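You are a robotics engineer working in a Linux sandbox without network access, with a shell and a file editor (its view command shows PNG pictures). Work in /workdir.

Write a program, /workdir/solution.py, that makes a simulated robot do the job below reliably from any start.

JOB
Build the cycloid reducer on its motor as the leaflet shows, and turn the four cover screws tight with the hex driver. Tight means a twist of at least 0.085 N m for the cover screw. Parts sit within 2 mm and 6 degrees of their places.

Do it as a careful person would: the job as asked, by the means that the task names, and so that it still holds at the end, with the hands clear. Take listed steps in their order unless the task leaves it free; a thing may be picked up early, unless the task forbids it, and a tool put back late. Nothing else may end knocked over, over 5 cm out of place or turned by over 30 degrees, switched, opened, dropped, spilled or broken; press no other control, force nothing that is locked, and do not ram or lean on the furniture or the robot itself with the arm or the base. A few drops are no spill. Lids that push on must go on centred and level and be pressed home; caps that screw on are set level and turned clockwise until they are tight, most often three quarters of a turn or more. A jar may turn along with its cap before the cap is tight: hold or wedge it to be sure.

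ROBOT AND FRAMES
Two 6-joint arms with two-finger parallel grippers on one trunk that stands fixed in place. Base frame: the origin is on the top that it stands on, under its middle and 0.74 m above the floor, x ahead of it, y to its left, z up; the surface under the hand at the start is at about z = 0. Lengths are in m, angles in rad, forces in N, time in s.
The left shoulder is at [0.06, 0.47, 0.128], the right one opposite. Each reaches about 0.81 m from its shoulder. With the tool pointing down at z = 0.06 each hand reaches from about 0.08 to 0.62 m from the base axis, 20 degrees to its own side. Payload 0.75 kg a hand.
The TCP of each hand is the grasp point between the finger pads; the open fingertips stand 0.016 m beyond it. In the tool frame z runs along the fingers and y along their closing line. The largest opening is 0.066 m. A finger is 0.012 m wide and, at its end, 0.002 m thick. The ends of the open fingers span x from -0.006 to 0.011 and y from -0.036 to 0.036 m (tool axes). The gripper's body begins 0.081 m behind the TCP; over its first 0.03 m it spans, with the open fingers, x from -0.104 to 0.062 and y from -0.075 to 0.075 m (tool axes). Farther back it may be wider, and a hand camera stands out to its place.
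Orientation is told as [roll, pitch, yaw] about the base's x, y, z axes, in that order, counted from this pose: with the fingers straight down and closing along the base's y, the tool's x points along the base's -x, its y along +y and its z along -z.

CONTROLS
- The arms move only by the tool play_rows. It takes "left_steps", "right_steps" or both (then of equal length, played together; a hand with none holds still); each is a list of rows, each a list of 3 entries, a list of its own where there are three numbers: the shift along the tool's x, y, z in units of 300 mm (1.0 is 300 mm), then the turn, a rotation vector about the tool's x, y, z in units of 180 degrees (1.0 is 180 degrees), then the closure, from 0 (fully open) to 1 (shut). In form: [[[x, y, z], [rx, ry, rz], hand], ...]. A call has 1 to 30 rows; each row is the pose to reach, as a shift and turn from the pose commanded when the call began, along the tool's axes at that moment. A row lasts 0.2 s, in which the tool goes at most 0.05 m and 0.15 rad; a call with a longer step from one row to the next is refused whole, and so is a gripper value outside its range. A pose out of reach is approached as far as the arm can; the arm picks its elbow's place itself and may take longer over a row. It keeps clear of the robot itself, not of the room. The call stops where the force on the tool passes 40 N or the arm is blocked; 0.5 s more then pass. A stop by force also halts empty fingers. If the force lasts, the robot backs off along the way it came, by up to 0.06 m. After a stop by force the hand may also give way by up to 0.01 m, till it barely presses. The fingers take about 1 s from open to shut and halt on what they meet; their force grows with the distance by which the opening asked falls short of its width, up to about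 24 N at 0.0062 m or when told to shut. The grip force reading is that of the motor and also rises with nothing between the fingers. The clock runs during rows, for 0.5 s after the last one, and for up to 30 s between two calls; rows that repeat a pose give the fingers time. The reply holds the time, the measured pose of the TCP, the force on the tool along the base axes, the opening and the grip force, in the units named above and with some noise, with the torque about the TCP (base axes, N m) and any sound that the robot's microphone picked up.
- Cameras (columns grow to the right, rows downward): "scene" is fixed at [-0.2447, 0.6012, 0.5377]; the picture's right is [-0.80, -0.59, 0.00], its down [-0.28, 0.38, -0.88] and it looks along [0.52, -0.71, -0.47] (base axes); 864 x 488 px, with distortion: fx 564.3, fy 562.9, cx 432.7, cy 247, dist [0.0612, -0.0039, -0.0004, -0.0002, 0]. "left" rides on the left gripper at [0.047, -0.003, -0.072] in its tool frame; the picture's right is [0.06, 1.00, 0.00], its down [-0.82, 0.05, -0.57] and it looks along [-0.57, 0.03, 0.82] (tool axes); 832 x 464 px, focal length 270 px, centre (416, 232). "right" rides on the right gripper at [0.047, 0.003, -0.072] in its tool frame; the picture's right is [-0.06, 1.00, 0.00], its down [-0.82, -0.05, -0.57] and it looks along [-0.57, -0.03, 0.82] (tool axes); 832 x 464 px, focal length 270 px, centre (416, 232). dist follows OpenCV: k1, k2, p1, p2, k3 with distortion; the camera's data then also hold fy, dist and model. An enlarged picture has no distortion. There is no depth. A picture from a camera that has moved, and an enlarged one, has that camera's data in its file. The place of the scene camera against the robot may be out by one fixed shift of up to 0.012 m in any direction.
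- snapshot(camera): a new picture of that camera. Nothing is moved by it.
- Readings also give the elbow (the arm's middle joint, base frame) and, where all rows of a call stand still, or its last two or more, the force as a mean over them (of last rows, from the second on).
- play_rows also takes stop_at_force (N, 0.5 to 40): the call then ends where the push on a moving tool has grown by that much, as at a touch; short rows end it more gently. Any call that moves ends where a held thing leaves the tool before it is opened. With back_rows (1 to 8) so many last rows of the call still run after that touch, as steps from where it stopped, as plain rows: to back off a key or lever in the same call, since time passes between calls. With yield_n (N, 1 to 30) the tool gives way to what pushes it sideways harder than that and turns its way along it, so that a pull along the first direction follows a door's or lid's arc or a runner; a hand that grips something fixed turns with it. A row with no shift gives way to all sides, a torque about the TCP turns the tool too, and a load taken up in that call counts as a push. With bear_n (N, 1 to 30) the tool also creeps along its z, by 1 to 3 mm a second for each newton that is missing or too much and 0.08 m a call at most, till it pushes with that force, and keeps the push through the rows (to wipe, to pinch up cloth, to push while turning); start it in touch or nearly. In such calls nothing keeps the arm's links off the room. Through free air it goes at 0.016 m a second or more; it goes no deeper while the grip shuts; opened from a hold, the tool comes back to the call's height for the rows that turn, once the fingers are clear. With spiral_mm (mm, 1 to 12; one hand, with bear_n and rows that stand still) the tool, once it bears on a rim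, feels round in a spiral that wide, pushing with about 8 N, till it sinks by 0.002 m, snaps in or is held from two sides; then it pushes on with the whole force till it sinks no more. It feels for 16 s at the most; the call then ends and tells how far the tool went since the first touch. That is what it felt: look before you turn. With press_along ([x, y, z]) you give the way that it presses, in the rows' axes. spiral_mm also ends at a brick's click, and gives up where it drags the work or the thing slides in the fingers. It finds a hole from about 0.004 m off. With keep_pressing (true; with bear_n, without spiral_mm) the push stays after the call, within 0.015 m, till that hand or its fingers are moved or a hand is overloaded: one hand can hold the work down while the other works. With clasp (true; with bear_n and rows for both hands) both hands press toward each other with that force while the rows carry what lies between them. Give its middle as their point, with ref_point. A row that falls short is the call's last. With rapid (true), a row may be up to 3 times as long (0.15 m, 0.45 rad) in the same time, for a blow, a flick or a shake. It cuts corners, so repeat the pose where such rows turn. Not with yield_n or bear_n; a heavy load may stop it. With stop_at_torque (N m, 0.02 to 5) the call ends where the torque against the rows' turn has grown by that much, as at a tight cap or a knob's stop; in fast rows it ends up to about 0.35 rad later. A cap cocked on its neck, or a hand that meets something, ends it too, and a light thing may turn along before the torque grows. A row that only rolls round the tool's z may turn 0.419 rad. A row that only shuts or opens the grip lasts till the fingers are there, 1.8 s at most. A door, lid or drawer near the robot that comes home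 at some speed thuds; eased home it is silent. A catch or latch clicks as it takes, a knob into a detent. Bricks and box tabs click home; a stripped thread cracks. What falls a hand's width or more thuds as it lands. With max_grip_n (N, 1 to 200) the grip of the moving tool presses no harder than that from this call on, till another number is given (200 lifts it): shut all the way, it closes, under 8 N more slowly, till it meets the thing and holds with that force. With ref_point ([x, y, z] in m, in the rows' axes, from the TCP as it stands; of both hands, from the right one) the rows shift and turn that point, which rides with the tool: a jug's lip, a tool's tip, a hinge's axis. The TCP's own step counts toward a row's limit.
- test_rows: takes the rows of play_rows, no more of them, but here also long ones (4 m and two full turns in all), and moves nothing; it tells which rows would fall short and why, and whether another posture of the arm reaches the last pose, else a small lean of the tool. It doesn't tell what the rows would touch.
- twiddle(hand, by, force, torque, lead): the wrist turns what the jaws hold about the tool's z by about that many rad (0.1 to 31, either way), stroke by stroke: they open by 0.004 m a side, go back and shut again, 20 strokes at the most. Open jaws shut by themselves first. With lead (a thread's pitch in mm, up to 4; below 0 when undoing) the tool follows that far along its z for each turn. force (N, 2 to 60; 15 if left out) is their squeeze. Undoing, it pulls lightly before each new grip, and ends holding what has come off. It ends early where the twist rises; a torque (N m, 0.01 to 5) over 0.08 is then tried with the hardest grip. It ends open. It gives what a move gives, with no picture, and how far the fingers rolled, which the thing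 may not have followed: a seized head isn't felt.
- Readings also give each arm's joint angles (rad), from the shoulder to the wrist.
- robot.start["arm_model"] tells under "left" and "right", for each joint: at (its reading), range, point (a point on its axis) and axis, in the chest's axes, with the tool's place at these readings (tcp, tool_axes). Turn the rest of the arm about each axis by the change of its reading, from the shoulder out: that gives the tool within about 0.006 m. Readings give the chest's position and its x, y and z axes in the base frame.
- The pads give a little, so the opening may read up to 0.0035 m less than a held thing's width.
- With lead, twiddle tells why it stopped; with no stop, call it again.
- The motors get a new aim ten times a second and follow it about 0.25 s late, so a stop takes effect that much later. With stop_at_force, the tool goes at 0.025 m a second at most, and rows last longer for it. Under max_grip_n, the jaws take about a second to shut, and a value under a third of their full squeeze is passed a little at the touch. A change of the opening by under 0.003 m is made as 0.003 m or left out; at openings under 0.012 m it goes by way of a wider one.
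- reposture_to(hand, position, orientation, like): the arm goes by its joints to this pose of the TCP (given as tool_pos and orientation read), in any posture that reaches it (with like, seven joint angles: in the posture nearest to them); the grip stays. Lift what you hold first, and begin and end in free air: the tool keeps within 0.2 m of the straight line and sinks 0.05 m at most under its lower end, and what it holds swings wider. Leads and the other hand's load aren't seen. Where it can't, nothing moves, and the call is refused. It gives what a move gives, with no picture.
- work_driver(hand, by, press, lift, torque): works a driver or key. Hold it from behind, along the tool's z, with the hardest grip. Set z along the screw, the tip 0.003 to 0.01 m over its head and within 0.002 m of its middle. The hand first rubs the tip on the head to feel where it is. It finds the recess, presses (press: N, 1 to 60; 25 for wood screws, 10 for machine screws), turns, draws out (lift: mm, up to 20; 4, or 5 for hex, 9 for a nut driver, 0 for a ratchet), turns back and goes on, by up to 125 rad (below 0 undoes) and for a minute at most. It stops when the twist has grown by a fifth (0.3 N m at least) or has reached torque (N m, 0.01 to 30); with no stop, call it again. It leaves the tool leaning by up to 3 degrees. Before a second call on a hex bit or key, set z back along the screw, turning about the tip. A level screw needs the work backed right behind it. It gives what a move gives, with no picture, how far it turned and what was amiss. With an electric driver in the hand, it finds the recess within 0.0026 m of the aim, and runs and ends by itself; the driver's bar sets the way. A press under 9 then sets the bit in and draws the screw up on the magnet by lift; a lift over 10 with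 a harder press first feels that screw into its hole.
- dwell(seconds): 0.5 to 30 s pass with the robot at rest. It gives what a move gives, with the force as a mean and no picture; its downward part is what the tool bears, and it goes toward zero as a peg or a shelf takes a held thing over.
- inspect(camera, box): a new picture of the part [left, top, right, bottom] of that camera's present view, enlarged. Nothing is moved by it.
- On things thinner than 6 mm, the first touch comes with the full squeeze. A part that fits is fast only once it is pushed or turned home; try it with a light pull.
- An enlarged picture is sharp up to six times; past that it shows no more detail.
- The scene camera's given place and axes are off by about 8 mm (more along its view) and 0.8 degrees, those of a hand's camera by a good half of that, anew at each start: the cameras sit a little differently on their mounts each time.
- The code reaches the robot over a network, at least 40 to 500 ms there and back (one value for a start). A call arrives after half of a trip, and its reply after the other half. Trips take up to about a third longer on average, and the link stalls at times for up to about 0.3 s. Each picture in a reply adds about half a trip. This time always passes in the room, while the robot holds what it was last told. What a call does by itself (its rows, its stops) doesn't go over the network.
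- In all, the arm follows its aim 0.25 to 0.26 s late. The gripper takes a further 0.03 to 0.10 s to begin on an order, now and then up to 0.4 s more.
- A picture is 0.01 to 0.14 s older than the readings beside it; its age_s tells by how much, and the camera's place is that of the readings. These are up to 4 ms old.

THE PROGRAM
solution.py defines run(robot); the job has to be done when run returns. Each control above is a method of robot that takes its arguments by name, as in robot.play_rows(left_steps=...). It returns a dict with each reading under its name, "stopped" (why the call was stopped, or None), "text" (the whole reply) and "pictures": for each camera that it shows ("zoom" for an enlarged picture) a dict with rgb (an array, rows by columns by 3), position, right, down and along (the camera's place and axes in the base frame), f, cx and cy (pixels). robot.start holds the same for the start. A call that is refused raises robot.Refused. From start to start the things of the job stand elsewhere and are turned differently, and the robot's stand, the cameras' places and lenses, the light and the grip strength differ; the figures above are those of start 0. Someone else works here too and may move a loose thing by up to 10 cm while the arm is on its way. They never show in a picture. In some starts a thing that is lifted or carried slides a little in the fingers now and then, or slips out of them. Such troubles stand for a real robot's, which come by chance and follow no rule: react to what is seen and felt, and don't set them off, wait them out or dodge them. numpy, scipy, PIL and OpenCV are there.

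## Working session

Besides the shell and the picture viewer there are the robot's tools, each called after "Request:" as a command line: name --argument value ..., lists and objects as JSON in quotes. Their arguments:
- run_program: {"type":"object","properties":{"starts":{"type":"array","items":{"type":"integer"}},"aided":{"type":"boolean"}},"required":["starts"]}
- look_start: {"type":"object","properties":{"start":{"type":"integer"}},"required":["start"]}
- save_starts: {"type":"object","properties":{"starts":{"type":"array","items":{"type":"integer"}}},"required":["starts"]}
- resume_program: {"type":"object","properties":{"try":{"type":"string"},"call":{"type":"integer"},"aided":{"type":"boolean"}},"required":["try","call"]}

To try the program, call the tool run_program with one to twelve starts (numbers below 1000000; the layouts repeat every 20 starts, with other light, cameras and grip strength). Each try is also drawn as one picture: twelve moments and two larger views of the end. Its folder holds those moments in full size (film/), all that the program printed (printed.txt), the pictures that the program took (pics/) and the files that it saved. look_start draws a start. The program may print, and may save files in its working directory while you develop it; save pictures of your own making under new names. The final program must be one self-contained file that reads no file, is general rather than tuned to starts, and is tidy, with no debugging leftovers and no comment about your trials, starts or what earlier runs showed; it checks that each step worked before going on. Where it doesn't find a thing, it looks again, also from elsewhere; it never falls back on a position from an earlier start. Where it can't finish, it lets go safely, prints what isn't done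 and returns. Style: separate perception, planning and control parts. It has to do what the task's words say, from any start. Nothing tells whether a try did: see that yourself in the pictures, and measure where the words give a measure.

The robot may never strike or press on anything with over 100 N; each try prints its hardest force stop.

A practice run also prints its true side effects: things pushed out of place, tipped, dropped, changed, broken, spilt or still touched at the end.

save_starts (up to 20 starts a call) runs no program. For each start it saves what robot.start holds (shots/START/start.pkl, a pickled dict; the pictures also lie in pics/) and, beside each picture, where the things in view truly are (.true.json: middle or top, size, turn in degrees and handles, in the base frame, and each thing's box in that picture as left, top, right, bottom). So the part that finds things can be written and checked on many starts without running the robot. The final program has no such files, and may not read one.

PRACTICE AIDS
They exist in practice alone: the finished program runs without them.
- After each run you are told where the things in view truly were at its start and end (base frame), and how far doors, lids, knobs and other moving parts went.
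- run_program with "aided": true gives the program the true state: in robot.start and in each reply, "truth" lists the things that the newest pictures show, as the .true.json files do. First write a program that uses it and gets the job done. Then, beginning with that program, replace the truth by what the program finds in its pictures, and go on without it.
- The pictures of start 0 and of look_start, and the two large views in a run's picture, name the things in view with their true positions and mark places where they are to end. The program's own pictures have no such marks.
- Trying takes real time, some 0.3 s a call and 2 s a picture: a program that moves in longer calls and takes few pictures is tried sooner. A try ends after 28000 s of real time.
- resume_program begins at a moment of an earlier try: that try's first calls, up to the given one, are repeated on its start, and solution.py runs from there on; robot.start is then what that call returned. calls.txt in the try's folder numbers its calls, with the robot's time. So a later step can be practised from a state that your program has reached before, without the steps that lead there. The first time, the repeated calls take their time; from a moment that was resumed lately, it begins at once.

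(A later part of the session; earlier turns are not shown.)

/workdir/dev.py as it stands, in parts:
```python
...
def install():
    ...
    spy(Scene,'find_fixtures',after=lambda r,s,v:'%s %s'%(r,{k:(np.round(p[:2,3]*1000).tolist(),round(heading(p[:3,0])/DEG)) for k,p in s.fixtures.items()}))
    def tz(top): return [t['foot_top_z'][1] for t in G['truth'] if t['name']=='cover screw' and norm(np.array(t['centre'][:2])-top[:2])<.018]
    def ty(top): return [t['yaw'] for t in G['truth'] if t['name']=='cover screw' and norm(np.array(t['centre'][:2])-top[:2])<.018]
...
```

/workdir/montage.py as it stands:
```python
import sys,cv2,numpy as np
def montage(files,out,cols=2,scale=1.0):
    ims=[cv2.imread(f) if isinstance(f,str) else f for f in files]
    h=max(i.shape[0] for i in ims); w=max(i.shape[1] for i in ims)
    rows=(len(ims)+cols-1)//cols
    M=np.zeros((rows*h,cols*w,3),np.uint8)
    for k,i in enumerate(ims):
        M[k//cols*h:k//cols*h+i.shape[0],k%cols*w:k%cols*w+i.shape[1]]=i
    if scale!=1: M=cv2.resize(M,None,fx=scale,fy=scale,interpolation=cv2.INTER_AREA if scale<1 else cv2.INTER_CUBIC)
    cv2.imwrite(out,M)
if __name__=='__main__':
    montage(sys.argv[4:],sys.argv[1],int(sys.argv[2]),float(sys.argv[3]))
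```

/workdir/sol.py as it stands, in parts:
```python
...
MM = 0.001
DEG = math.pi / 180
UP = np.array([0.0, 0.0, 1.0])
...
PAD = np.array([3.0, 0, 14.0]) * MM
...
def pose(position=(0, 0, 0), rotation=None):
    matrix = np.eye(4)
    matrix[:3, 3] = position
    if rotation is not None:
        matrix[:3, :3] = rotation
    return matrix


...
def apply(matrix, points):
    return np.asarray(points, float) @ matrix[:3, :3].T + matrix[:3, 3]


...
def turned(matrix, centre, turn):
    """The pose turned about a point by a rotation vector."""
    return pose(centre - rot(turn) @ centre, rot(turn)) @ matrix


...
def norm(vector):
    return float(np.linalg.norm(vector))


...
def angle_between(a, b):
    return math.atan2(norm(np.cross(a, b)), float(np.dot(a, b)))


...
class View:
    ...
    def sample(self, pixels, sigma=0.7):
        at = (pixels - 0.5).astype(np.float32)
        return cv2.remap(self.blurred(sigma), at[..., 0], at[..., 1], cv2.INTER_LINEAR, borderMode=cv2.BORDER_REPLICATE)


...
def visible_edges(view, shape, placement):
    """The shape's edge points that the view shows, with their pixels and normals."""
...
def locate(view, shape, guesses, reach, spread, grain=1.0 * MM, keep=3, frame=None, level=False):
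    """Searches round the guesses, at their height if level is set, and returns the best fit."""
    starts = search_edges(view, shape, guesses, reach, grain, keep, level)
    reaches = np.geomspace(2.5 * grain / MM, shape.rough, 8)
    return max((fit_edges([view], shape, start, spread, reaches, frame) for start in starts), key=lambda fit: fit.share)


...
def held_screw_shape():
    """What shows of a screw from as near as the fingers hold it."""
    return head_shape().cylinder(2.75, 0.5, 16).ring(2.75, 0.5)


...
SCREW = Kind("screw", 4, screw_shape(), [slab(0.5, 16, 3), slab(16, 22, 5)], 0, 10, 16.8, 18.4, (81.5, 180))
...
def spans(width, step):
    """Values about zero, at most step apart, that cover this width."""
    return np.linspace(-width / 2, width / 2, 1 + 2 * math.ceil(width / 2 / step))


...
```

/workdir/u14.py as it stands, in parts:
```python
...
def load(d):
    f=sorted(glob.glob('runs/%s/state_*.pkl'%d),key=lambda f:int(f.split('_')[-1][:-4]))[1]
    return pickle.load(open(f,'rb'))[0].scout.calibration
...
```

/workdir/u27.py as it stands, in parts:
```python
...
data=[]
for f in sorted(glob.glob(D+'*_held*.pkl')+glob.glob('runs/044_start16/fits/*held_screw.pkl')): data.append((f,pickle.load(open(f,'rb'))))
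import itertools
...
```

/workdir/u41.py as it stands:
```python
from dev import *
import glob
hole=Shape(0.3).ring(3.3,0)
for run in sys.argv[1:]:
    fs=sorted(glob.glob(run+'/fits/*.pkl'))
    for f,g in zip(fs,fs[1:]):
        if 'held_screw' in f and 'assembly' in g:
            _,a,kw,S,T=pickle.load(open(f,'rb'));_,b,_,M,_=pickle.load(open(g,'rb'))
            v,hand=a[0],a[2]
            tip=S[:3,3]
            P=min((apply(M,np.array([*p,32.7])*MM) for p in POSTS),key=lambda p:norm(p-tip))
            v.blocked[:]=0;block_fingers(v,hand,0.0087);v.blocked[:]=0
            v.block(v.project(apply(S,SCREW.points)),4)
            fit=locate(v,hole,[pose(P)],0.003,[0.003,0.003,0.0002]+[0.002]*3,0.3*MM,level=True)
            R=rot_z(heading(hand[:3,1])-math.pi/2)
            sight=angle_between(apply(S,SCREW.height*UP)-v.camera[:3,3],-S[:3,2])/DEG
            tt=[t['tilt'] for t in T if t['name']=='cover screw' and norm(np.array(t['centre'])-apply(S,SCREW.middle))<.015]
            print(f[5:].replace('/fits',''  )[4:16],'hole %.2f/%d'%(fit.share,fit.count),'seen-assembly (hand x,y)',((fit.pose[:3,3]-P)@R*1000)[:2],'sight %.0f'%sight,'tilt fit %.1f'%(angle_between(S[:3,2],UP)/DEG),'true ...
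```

```bash
cd /workdir && python3 montage.py v/m.png 2 0.8 runs/063_start125/fits/097_held_screw.jpg runs/063_start125/fits/084_held_screw.jpg runs/063_start125/fits/112_held_screw.jpg runs/063_start125/fits/110_held_screw.jpg; grep -n '49$' -A6 runs/063_start129/log.txt | grep held | cut -c1-140;  python3 u41.py runs/063_start129 runs/063_start120 | cut -c1-140
```

```text
239-[608 1015s]   095_held_screw 0.63/288 [-0.3 -2.1 -0.3  3.1  0.1 -0. ] true-err [-10.2   0.6   0.6] tilt 1 0.1s
240-[608 1015s]   096_held_screw 0.63/288 [-0.3 -2.1 -0.3  3.2  0.1 -0. ] true-err [-10.2   0.6   0.6] tilt 1 0.2s
244-[616 1024s]   098_held_screw 0.61/288 [-0.1 -0.3  0.  -2.2  0.5 -0. ] true-err [-11.2   0.2   1.3] tilt 6 0.1s
start129/084 hole 0.13/69 seen-assembly (hand x,y) [-3.1  2.2] sight 16 tilt fit 3.4 true [4]
start129/086 hole 0.39/56 seen-assembly (hand x,y) [-0.3 -0.5] sight 18 tilt fit 1.3 true [1]
start129/088 hole 0.37/51 seen-assembly (hand x,y) [ 0.2 -0.7] sight 20 tilt fit 1.5 true [1]
start129/090 hole 0.30/56 seen-assembly (hand x,y) [-0.2 -0.5] sight 20 tilt fit 0.4 true [1]
start129/096 hole 0.00/0 seen-assembly (hand x,y) [-5.7 -2. ] sight 76 tilt fit 3.4 true [1]
start129/099 hole 0.00/0 seen-assembly (hand x,y) [-4.7 -2.3] sight 78 tilt fit 3.0 true [6]
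start129/102 hole 0.00/0 seen-assembly (hand x,y) [-5.  -2.2] sight 78 tilt fit 0.3 true [3]
start129/105 hole 0.00/0 seen-assembly (hand x,y) [-5.1 -2.2] sight 78 tilt fit 0.4 true [3]
start129/108 hole 0.00/0 seen-assembly (hand x,y) [-4.9 -2.2] sight 78 tilt fit 0.7 true [2]
start129/111 hole 0.00/0 seen-assembly (hand x,y) [-4.7 -2.3] sight 75 tilt fit 2.3 true [3]
start129/118 hole 0.50/50 seen-assembly (hand x,y) [ 0.9 -0.5] sight 16 tilt fit 1.4 true [1]
start129/120 hole 0.64/53 seen-assembly (hand x,y) [ 0.8 -0.4] sight 18 tilt fit 3.0 true [3]
start129/122 hole 0.53/58 seen-assembly (hand x,y) [ 0.9 -0.5] sight 18 tilt fit 0.4 true [1]
start129/129 hole 0.16/69 seen-assembly (hand x,y) [-2.7  1.1] sight 16 tilt fit 3.7 true [5]
start129/131 hole 0.83/41 seen-assembly (hand x,y) [-0.4 -0.1] sight 16 tilt fit 0.8 true [0]
start120/089 hole 0.69/35 seen-assembly (hand x,y) [ 0. -1.] sight 14 tilt fit 0.6 true [1]
start120/094 hole 0.72/50 seen-assembly (hand x,y) [0.8 0.3] sight 13 tilt fit 1.4 true [2]
start120/099 hole 0.61/49 seen-assembly (hand x,y) [ 0.3 -1.3] sight 13 tilt fit 2.3 true [3]
start120/106 hole 0.79/28 seen-assembly (hand x,y) [ 0.  -0.9] sight 14 tilt fit 0.5 true [1]
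start120/108 hole 0.79/29 seen-assembly (hand x,y) [ 0.1 -1. ] sight 15 tilt fit 1.7 true [1]
start120/110 hole 0.75/40 seen-assembly (hand x,y) [-0. -1.] sight 15 tilt fit 0.6 true [0]
start120/112 hole 0.80/35 seen-assembly (hand x,y) [ 0.1 -1. ] sight 15 tilt fit 0.4 true [0]
start120/114 hole 1.00/21 seen-assembly (hand x,y) [ 0.1 -1. ] sight 16 tilt fit 0.9 true [1]
start120/116 hole 0.72/36 seen-assembly (hand x,y) [ 0.1 -1.2] sight 16 tilt fit 0.4 true [0]
start120/118 hole 0.82/40 seen-assembly (hand x,y) [ 0.1 -1. ] sight 17 tilt fit 0.9 true [0]
start120/120 hole 0.67/43 seen-assembly (hand x,y) [ 0.2 -0.9] sight 17 tilt fit 0.3 true [0]
start120/122 hole 0.82/38 seen-assembly (hand x,y) [ 0.1 -1. ] sight 17 tilt fit 0.1 true [0]
start120/124 hole 0.91/32 seen-assembly (hand x,y) [ 0.3 -1. ] sight 17 tilt fit 0.6 true [0]
```

View /workdir/v/m.png

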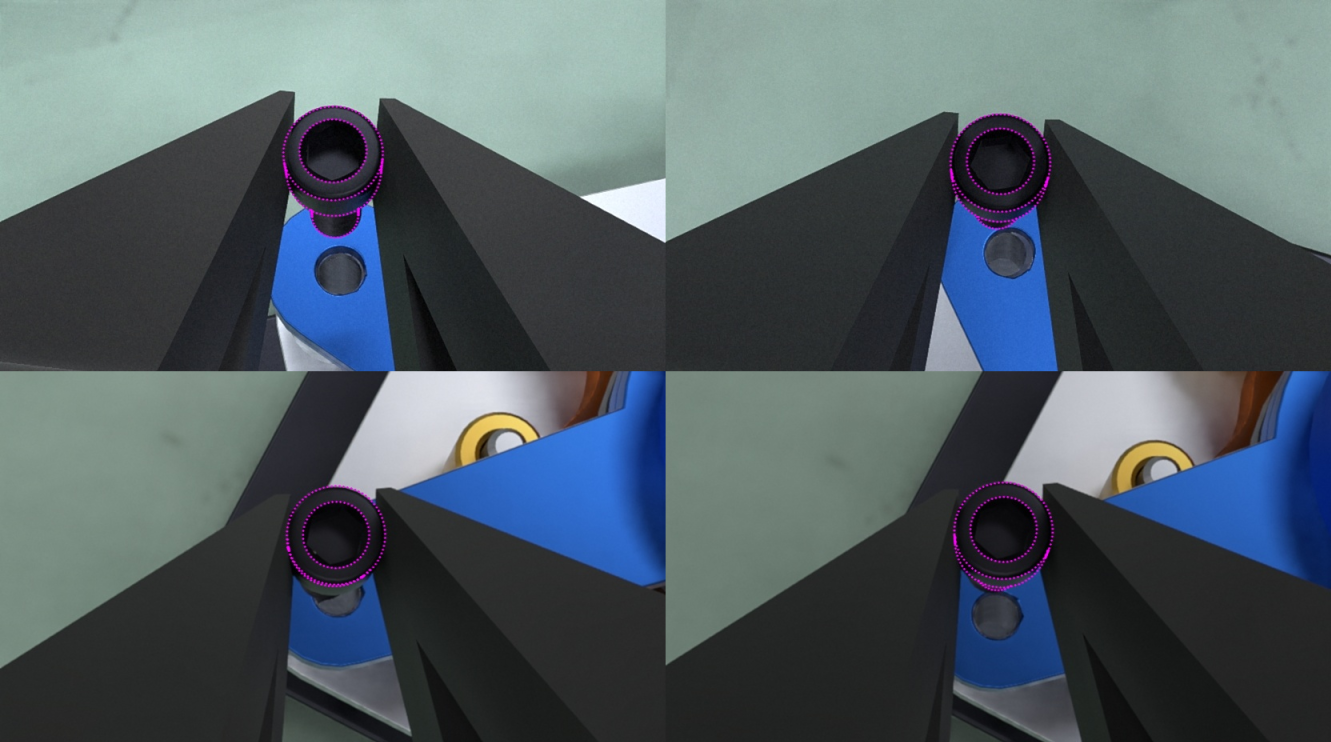

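```bash
cd /workdir && grep -n -A22 'def block_fingers' src/*.py | cut -c1-160; sed -i 's/hole=Shape(0.3).ring(3.3,0)/hole=Shape(0.3,0.6).ring(3.3,0)/' u41.py; python3 u41.py runs/063_start129 runs/063_start125 runs/063_start136 runs/063_start126| cut -c1-140
```

```text
src/c2_spot.py:20:def block_fingers(view, hand, opening):
src/c2_spot.py-21-    for outer_root, outer_tip, front, back, inner_root in finger_outline(opening):
src/c2_spot.py-22-        knuckle = outer_tip + 1.75 * (outer_root - outer_tip)
src/c2_spot.py-23-        root = back + 2.1 * (inner_root - back)
src/c2_spot.py-24-        outward = (0, math.copysign(250, root[1]), 0)
src/c2_spot.py-25-        for corners in ([knuckle, outer_tip, front, back, root], [knuckle, root, root + outward, knuckle + outward]):
src/c2_spot.py-26-            view.block(view.project(apply(hand, np.array(corners) * MM)), grow=view.f / 130)
src/c2_spot.py-27-
src/c2_spot.py-28-
src/c2_spot.py-29-def colour_masks(view):
src/c2_spot.py-30-    """Which pixels have which colour, judged against the bench's green."""
src/c2_spot.py-31-    tone = np.log(cv2.GaussianBlur(view.rgb.astype(np.float32), (0, 0), 0.8) + 8)
src/c2_spot.py-32-    red, blue, light = tone[..., 0] - tone[..., 1], tone[..., 2] - tone[..., 1], tone[..., 1]
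src/c2_spot.py-33-    green = (np.abs(red + blue + 0.26) < 0.13) & (np.abs(red - blue) < 0.22) & (light > 4.3) & (view.blocked == 0)
src/c2_spot.py-34-    bench = [np.median(c[green]) for c in (red, blue, light)] if green.mean() > 0.02 else [-0.12, -0.12, 5.1]
src/c2_spot.py-35-    red, blue, light = red - bench[0], blue - bench[1], light - bench[2]
src/c2_spot.py-36-    hue, chroma = np.degrees(np.arctan2(blue, red)), np.hypot(red, blue)
src/c2_spot.py-37-    masks = {
src/c2_spot.py-38-        "bench": (red + blue < 0.13) & (chroma < 0.2) & (light > -0.9),
src/c2_spot.py-39-        "brass": (np.abs(hue + 73) < 18) & (chroma > 0.35),
src/c2_spot.py-40-        "orange": (np.abs(hue + 40) < 15) & (chroma > 0.5),
src/c2_spot.py-41-        "red": (np.abs(hue + 2) < 18) & (chroma > 0.6),
src/c2_spot.py-42-        "blue": (np.abs(hue - 138) < 25) & (chroma > 0.4),
start129/084 hole 0.25/69 seen-assembly (hand x,y) [2.7 1.8] sight 16 tilt fit 3.4 true [4]
start129/086 hole 0.40/57 seen-assembly (hand x,y) [-0.2 -0.6] sight 18 tilt fit 1.3 true [1]
start129/088 hole 0.55/51 seen-assembly (hand x,y) [ 0.1 -0.7] sight 20 tilt fit 1.5 true [1]
start129/090 hole 0.38/56 seen-assembly (hand x,y) [-0.2 -0.5] sight 20 tilt fit 0.4 true [1]
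start129/096 hole 0.00/0 seen-assembly (hand x,y) [-5.7 -2. ] sight 76 tilt fit 3.4 true [1]
start129/099 hole 0.00/0 seen-assembly (hand x,y) [-4.7 -2.3] sight 78 tilt fit 3.0 true [6]
start129/102 hole 0.00/0 seen-assembly (hand x,y) [-5.  -2.2] sight 78 tilt fit 0.3 true [3]
start129/105 hole 0.00/0 seen-assembly (hand x,y) [-5.1 -2.2] sight 78 tilt fit 0.4 true [3]
start129/108 hole 0.00/0 seen-assembly (hand x,y) [-4.9 -2.2] sight 78 tilt fit 0.7 true [2]
start129/111 hole 0.00/0 seen-assembly (hand x,y) [-4.7 -2.3] sight 75 tilt fit 2.3 true [3]
start129/118 hole 0.52/50 seen-assembly (hand x,y) [ 0.9 -0.5] sight 16 tilt fit 1.4 true [1]
start129/120 hole 0.64/53 seen-assembly (hand x,y) [ 0.8 -0.4] sight 18 tilt fit 3.0 true [3]
start129/122 hole 0.60/58 seen-assembly (hand x,y) [ 0.9 -0.5] sight 18 tilt fit 0.4 true [1]
start129/129 hole 0.23/69 seen-assembly (hand x,y) [-2.5  1.2] sight 16 tilt fit 3.7 true [5]
start129/131 hole 1.00/41 seen-assembly (hand x,y) [-0.4 -0.1] sight 16 tilt fit 0.8 true [0]
start125/082 hole 0.98/51 seen-assembly (hand x,y) [0.8 0.2] sight 14 tilt fit 2.4 true [3]
start125/084 hole 0.77/66 seen-assembly (hand x,y) [0.1 0. ] sight 14 tilt fit 1.1 true [1]
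start125/086 hole 0.84/57 seen-assembly (hand x,y) [0.1 0. ] sight 15 tilt fit 1.3 true [1]
start125/088 hole 0.83/53 seen-assembly (hand x,y) [0.2 0. ] sight 16 tilt fit 2.3 true [2]
start125/090 hole 0.98/52 seen-assembly (hand x,y) [0.7 0.2] sight 17 tilt fit 1.3 true [1]
start125/095 hole 0.81/69 seen-assembly (hand x,y) [ 0.2 -0. ] sight 20 tilt fit 3.4 true [5]
start125/097 hole 0.78/69 seen-assembly (hand x,y) [0.3 0.2] sight 21 tilt fit 0.7 true [1]
start125/099 hole 0.77/69 seen-assembly (hand x,y) [0.2 0.2] sight 21 tilt fit 0.1 true [0]
start125/101 hole 0.83/69 seen-assembly (hand x,y) [0.3 0.1] sight 21 tilt fit 0.5 true [0]
start125/103 hole 0.77/69 seen-assembly (hand x,y) [ 0.3 -0.1] sight 18 tilt fit 3.1 true [2]
start125/110 hole 0.89/64 seen-assembly (hand x,y) [0.5 0.2] sight 13 tilt fit 1.6 true [1]
start125/112 hole 0.91/43 seen-assembly (hand x,y) [0.5 0.6] sight 5 tilt fit 7.9 true [2]
start125/114 hole 0.83/12 seen-assembly (hand x,y) [-1.4 -3.6] sight 4 tilt fit 1.9 true [11]
start125/117 hole 0.00/0 seen-assembly (hand x,y) [-2.3 -2.3] sight 3 tilt fit 1.9 true [20]
start125/124 hole 0.94/49 seen-assembly (hand x,y) [ 0.3 -0.1] sight 13 tilt fit 2.8 true [4]
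start125/126 hole 0.76/50 seen-assembly (hand x,y) [0.1 0. ] sight 13 tilt fit 0.5 true [0]
start125/128 hole 0.94/51 seen-assembly (hand x,y) [ 0.1 -0.3] sight 13 tilt fit 1.0 true [1]
start125/130 hole 0.96/57 seen-assembly (hand x,y) [ 0.1 -0.1] sight 14 tilt fit 1.0 true [1]
start125/132 hole 0.93/45 seen-assembly (hand x,y) [ 0.2 -0.2] sight 14 tilt fit 0.9 true [1]
start136/087 hole 1.00/36 seen-assembly (hand x,y) [0.1 0.3] sight 14 tilt fit 3.8 true []
start136/089 hole 0.93/40 seen-assembly (hand x,y) [-0.1 -0.4] sight 5 tilt fit 9.3 true [1]
start136/091 hole 0.00/0 seen-assembly (hand x,y) [-3.1 -2.8] sight 5 tilt fit 0.7 true []
start136/093 hole 0.00/0 seen-assembly (hand x,y) [-3.1 -2.8] sight 5 tilt fit 0.6 true [11]
start136/095 hole 0.00/0 seen-assembly (hand x,y) [-3.1 -2.8] sight 4 tilt fit 1.0 true [12]
start136/098 hole 0.00/0 seen-assembly (hand x,y) [-3.1 -2.8] sight 5 tilt fit 1.0 true [17]
start136/105 hole 0.95/43 seen-assembly (hand x,y) [-0.  -0.9] sight 15 tilt fit 2.2 true []
start136/108 hole 0.71/69 seen-assembly (hand x,y) [ 0.3 -0.5] sight 5 tilt fit 11.0 true []
start136/110 hole 0.00/0 seen-assembly (hand x,y) [-2.8 -3.2] sight 5 tilt fit 0.0 true []
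start126/117 hole 1.00/64 seen-assembly (hand x,y) [0.3 0.3] sight 13 tilt fit 0.4 true [1]
start126/119 hole 0.75/40 seen-assembly (hand x,y) [0.2 0.3] sight 14 tilt fit 1.3 true [1]
start126/121 hole 0.91/33 seen-assembly (hand x,y) [0.2 0.2] sight 16 tilt fit 1.6 true [1]
start126/123 hole 0.75/55 seen-assembly (hand x,y) [0.3 0.2] sight 16 tilt fit 0.2 true [0]
start126/125 hole 0.96/46 seen-assembly (hand x,y) [0.2 0.1] sight 17 tilt fit 1.1 true [1]
start126/127 hole 0.74/42 seen-assembly (hand x,y) [0.1 0.1] sight 18 tilt fit 1.7 true [2]
start126/129 hole 0.86/58 seen-assembly (hand x,y) [ 0.7 -0.1] sight 19 tilt fit 0.8 true [1]
start126/131 hole 0.75/64 seen-assembly (hand x,y) [0.3 0.2] sight 20 tilt fit 1.1 true [1]
start126/133 hole 0.86/51 seen-assembly (hand x,y) [2.8 0.1] sight 20 tilt fit 0.2 true [0]
start126/135 hole 0.55/40 seen-assembly (hand x,y) [1.6 1.7] sight 21 tilt fit 1.2 true [1]
start126/139 hole 0.82/39 seen-assembly (hand x,y) [0.5 1.3] sight 14 tilt fit 1.8 true [2]
start126/146 hole 1.00/49 seen-assembly (hand x,y) [-1.   0.1] sight 15 tilt fit 1.6 true [2]
```

```bash
cd /workdir && cat > u42.py <<'E'
from dev import *
import glob
def held2(view,hand,held,play,power):
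    pads=hand@pose(PAD)
    guesses=[turned(hand@held,pads[:3,3],t*hand[:3,1]) for t in spans(0.2,0.05)]
    spread=[0.002,0.0007,0.002,0.025,0.06,0.025];shape=held_screw_shape()
    fits=[locate(view,shape,[g],0.003,spread,0.3*MM,2,pads) for g in guesses]
    return fits
for run in sys.argv[1:]:
    for f in sorted(glob.glob(run+'/fits/*held_screw.pkl')):
        _,a,kw,S,T=pickle.load(open(f,'rb'))
        v,hand,held=a[0],a[2],a[3]
        if a[4]>1: continue
        v.blocked[:]=0
        tt=[t['tilt'] for t in T if t['name']=='cover screw' and norm(np.array(t['centre'])-apply(S,SCREW.middle))<.03]
        fits=held2(v,hand,held,1,1)
        sg=lambda S:angle_between(apply(S,SCREW.height*UP)-v.camera[:3,3],-S[:3,2])/DEG
        tl=lambda S:angle_between(S[:3,2],UP)/DEG
        b=max(fits,key=lambda x:(x.share-0.4)*x.count)
        print(f[14:27].replace('/fits',''),'true',tt,'old s%.0f t%.1f'%(sg(S),tl(S)),'new s%.0f t%.1f'%(sg(b.pose),tl(b.pose)),' '.join('%.0f:%.2f/%d'%(sg(x.pose),x.share,x.count) for x in fits))
E
python3 u42.py runs/063_start125 runs/063_start136 runs/063_start123 | cut -c1-140
```

```text
125/082_ true [3] old s14 t2.4 new s14 t2.4 16:0.82/209 14:0.94/203 14:0.94/203 14:0.93/203 14:0.93/203
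125/084_ true [1] old s14 t1.1 new s14 t1.2 14:0.97/205 14:0.96/204 14:0.96/204 14:0.96/204 14:0.96/205
125/086_ true [1] old s15 t1.3 new s15 t1.3 15:0.96/205 15:0.96/205 15:0.96/205 15:0.96/205 13:0.88/201
125/088_ true [2] old s16 t2.3 new s16 t2.3 16:0.92/209 16:0.93/209 16:0.93/209 14:0.85/204 14:0.86/204
125/090_ true [1] old s17 t1.3 new s17 t1.3 17:0.94/209 17:0.93/209 17:0.93/209 17:0.93/209 17:0.93/209
125/095_ true [5] old s20 t3.4 new s20 t3.8 21:0.73/231 21:0.74/231 20:0.75/228 20:0.85/227 19:0.73/217
125/097_ true [1] old s21 t0.7 new s21 t0.7 25:0.76/244 21:0.81/229 21:0.81/229 21:0.80/229 15:0.81/207
125/099_ true [0] old s21 t0.1 new s26 t5.2 26:0.74/246 24:0.71/241 21:0.77/229 21:0.77/229 15:0.81/206
125/101_ true [0] old s21 t0.5 new s21 t0.2 27:0.68/247 21:0.77/231 21:0.77/231 21:0.77/229 15:0.79/207
125/103_ true [2] old s18 t3.1 new s15 t6.3 26:0.73/244 21:0.74/231 21:0.74/231 17:0.80/211 15:0.82/206
125/110_ true [1] old s13 t1.6 new s13 t1.6 14:0.80/205 14:0.82/204 14:0.82/204 13:0.84/201 6:0.80/184
125/112_ true [2] old s5 t7.9 new s5 t8.5 16:0.80/208 14:0.81/204 13:0.82/202 5:0.87/183 5:0.90/182
125/114_ true [11] old s4 t1.9 new s6 t1.0 6:0.81/183 5:0.81/182 4:0.86/159 4:0.84/156 2:0.75/149
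125/116_ true [20] old s3 t1.5 new s6 t1.6 6:0.73/184 3:0.71/154 4:0.61/157 2:0.70/149 5:0.57/182
125/124_ true [4] old s13 t2.8 new s13 t2.8 18:0.72/213 13:0.88/202 13:0.88/202 13:0.88/202 13:0.88/202
125/126_ true [0] old s13 t0.5 new s14 t0.5 14:0.90/203 13:0.90/203 13:0.90/203 13:0.89/203 4:0.85/158
125/128_ true [1] old s13 t1.0 new s14 t1.0 14:0.91/203 14:0.91/203 13:0.91/203 13:0.90/203 5:0.78/183
125/130_ true [1] old s14 t1.0 new s14 t1.0 14:0.89/203 14:0.89/203 14:0.89/203 14:0.89/203 14:0.89/203
125/132_ true [1] old s14 t0.9 new s14 t0.9 15:0.82/208 14:0.90/205 14:0.89/205 14:0.90/205 4:0.82/181
136/087_ true [5] old s14 t3.8 new s14 t3.8 20:0.73/227 20:0.72/227 14:0.82/204 13:0.81/202 13:0.79/202
136/089_ true [1] old s5 t9.3 new s15 t1.5 15:0.82/206 15:0.82/206 15:0.82/206 5:0.82/182 4:0.86/181
136/091_ true [10] old s5 t0.7 new s4 t0.6 13:0.72/202 5:0.73/182 4:0.84/180 4:0.83/157 4:0.83/155
136/093_ true [11] old s5 t0.6 new s5 t0.7 5:0.81/182 5:0.84/182 4:0.81/181 4:0.83/157 4:0.83/155
136/095_ true [12] old s4 t1.0 new s5 t0.7 5:0.82/183 5:0.81/182 5:0.85/181 4:0.86/157 4:0.88/154
136/097_ true [17] old s5 t1.1 new s5 t1.5 5:0.72/183 5:0.68/182 5:0.64/182 4:0.68/157 2:0.63/129
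136/105_ true [3] old s15 t2.2 new s15 t2.2 16:0.84/211 15:0.91/207 15:0.91/207 15:0.91/207 15:0.91/207
136/107_ true [1] old s16 t0.3 new s16 t0.3 22:0.52/235 16:0.67/209 16:0.67/209 13:0.61/203 5:0.63/182
136/110_ true [14] old s5 t0.0 new s5 t0.1 8:0.63/187 8:0.64/187 7:0.65/186 5:0.77/183 1:0.64/129
123/122_ true [4] old s11 t3.3 new s11 t3.3 13:0.87/201 11:0.92/197 11:0.92/195 11:0.92/195 11:0.91/195
123/124_ true [3] old s5 t6.6 new s15 t3.8 15:0.90/208 15:0.90/208 6:0.90/185 5:0.92/182 5:0.82/181
123/126_ true [15] old s3 t2.8 new s6 t1.2 6:0.84/185 6:0.75/184 3:0.74/155 3:0.75/154 1:0.72/129
123/128_ true [22] old s3 t0.2 new s6 t3.1 6:0.74/184 3:0.72/158 3:0.73/154 3:0.65/139 2:0.64/129
123/133_ true [5] old s24 t6.0 new s23 t4.6 23:0.71/239 23:0.71/237 23:0.71/237 22:0.69/236 16:0.67/209
123/135_ true [3] old s24 t0.9 new s24 t0.9 29:0.63/250 28:0.64/250 24:0.72/239 23:0.68/237 23:0.69/236
123/137_ true [2] old s24 t0.2 new s24 t0.2 29:0.67/252 27:0.68/248 24:0.71/239 23:0.70/237 23:0.67/238
123/142_ true [1] old s17 t0.9 new s17 t0.9 23:0.82/235 17:0.94/210 17:0.94/210 17:0.94/210 8:0.87/186
123/144_ true [1] old s17 t1.4 new s17 t1.4 23:0.79/238 17:0.93/210 17:0.93/210 17:0.92/210 13:0.83/203
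123/146_ true [1] old s18 t1.6 new s18 t1.7 24:0.76/237 18:0.93/214 18:0.93/214 18:0.93/214 13:0.85/203
123/153_ true [4] old s15 t3.0 new s15 t3.0 16:0.85/210 15:0.94/207 15:0.94/207 15:0.92/205 15:0.92/205
123/155_ true [3] old s15 t2.7 new s15 t2.6 15:0.93/208 15:0.96/207 15:0.96/206 15:0.96/207 6:0.84/184
123/157_ true [2] old s16 t2.0 new s16 t2.0 16:0.93/208 16:0.93/208 16:0.93/208 16:0.93/208 5:0.81/182
123/159_ true [1] old s16 t1.0 new s16 t1.0 16:0.93/208 16:0.93/208 16:0.93/208 16:0.92/208 16:0.92/208
123/161_ true [1] old s16 t0.8 new s16 t0.8 16:0.92/208 16:0.93/208 16:0.93/208 16:0.93/208 16:0.93/208
123/163_ true [1] old s16 t0.5 new s16 t0.5 16:0.93/208 16:0.93/208 16:0.93/208 16:0.93/208 16:0.93/208
123/165_ true [2] old s17 t1.4 new s17 t1.4 17:0.91/210 17:0.92/210 17:0.93/209 16:0.86/206 5:0.82/184
123/167_ true [2] old s17 t1.5 new s17 t1.4 17:0.91/211 17:0.91/211 17:0.91/211 17:0.91/211 8:0.73/186
123/169_ true [1] old s17 t0.7 new s17 t0.7 22:0.79/233 17:0.91/211 17:0.92/211 17:0.92/211 15:0.80/205
123/171_ true [1] old s17 t0.7 new s17 t0.7 23:0.76/235 17:0.92/211 17:0.92/211 17:0.92/211 15:0.80/205
123/175_ true [0] old s17 t0.5 new s17 t0.6 23:0.71/237 18:0.76/217 17:0.82/211 17:0.81/211 14:0.76/205
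123/182_ true [1] old s17 t1.1 new s17 t1.1 23:0.70/238 17:0.81/210 17:0.82/210 17:0.81/210 14:0.74/204
```

```bash
cd /workdir && cat > u42.py <<'E'
from dev import *
import glob
def tipc(view,S):
    points,pixels,normals=visible_edges(view,held_screw_shape(),S)
    tip=points[:,2]<0.0007
    if not tip.any(): return 0.0
    a,b=view.sample(pixels[tip]+np.array([[[-2]],[[2]]])*normals[tip],1.0)
    return np.minimum(np.linalg.norm(a-b,axis=1),40).sum()/(tip.sum()+3)/40
def held2(view,hand,held,play,power):
    pads=hand@pose(PAD)
    guesses=[turned(hand@held,pads[:3,3],t*hand[:3,1]) for t in spans(0.4,0.05)]
    spread=[0.002,0.0007,0.002,0.025,0.06,0.025];shape=held_screw_shape()
    fits=[locate(view,shape,[g],0.003,spread,0.3*MM,2,pads) for g in guesses]
    return fits
for run in sys.argv[1:]:
    for f in sorted(glob.glob(run+'/fits/*held_screw.pkl')):
        _,a,kw,S,T=pickle.load(open(f,'rb'))
        v,hand,held=a[0],a[2],a[3]
        if a[4]>1: continue
        v.blocked[:]=0
        tt=[t['tilt'] for t in T if t['name']=='cover screw' and norm(np.array(t['centre'])-apply(S,SCREW.middle))<.03]
        t0=time.time();fits=held2(v,hand,held,1,1)
        sg=lambda S:angle_between(apply(S,SCREW.height*UP)-v.camera[:3,3],-S[:3,2])/DEG
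        tl=lambda S:angle_between(S[:3,2],UP)/DEG
        b=max(fits,key=lambda x:x.share*tipc(v,x.pose))
        alt=[x.share*tipc(v,x.pose) for x in fits if abs(sg(x.pose)-sg(b.pose))>3]
        print(f[14:27].replace('/fits',''),'true',tt,'old s%.0f t%.1f'%(sg(S),tl(S)),'new s%.0f t%.1f %.2f c%.2f alt %.2f'%(sg(b.pose),tl(b.pose),b.share,tipc(v,b.pose),max(alt,default=0)/b.share),'%.1fs'%(time.time()-t0),'<<<<' if tt and abs(tt[0]-tl(b.pose))>2 else '')
E
python3 u42.py runs/063_start1{20,23,25,26,29,36,38} > v/u42.txt; wc -l v/u42.txt; grep '<<<<' v/u42.txt | cut -c1-120; echo; awk '{print $(NF-3)}' v/u42.txt | head -0; grep -v '<<<<' v/u42.txt | sed 's/.* c0/0/; s/ [0-9.]*s $//' | sort -n | awk 'NR<=12||NR%10==0' | tr '\n' ';'
```

```text
105 v/u42.txt
120/114_ true [1] old s16 t0.9 new s19 t3.5 0.88 c0.88 alt 0.36 0.2s <<<<
123/126_ true [15] old s3 t2.8 new s15 t9.8 0.77 c0.41 alt 0.00 0.2s <<<<
123/128_ true [22] old s3 t0.2 new s15 t12.1 0.75 c0.17 alt 0.00 0.2s <<<<
123/133_ true [5] old s24 t6.0 new s32 t14.2 0.68 c0.84 alt 0.83 0.2s <<<<
125/116_ true [20] old s3 t1.5 new s17 t12.7 0.68 c0.41 alt 0.00 0.2s <<<<
129/095_ true [1] old s76 t3.3 new s73 t6.3 0.60 c0.75 alt 0.41 0.2s <<<<
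129/098_ true [6] old s78 t3.0 new s90 t13.3 0.64 c0.61 alt 0.52 0.3s <<<<
129/104_ true [3] old s78 t0.4 new s73 t5.3 0.55 c0.72 alt 0.58 0.2s <<<<
136/097_ true [17] old s5 t1.1 new s15 t10.6 0.81 c0.48 alt 0.00 0.2s <<<<
136/110_ true [14] old s5 t0.0 new s11 t5.9 0.64 c0.68 alt 0.62 0.2s <<<<

0.61 alt 0.52;0.64 alt 0.61;0.70 alt 0.28;0.70 alt 0.53;0.71 alt 0.22;0.71 alt 0.37;0.72 alt 0.04;0.73 alt 0.23;0.73 alt 0.42;0.75 alt 0.72;0.76 alt 0.24;0.77 alt 0.25;0.79 alt 0.50;0.81 alt 0.34;0.82 alt 0.27;0.83 alt 0.21;0.84 alt 0.21;0.85 alt 0.54;0.86 alt 0.49;0.88 alt 0.32;
```

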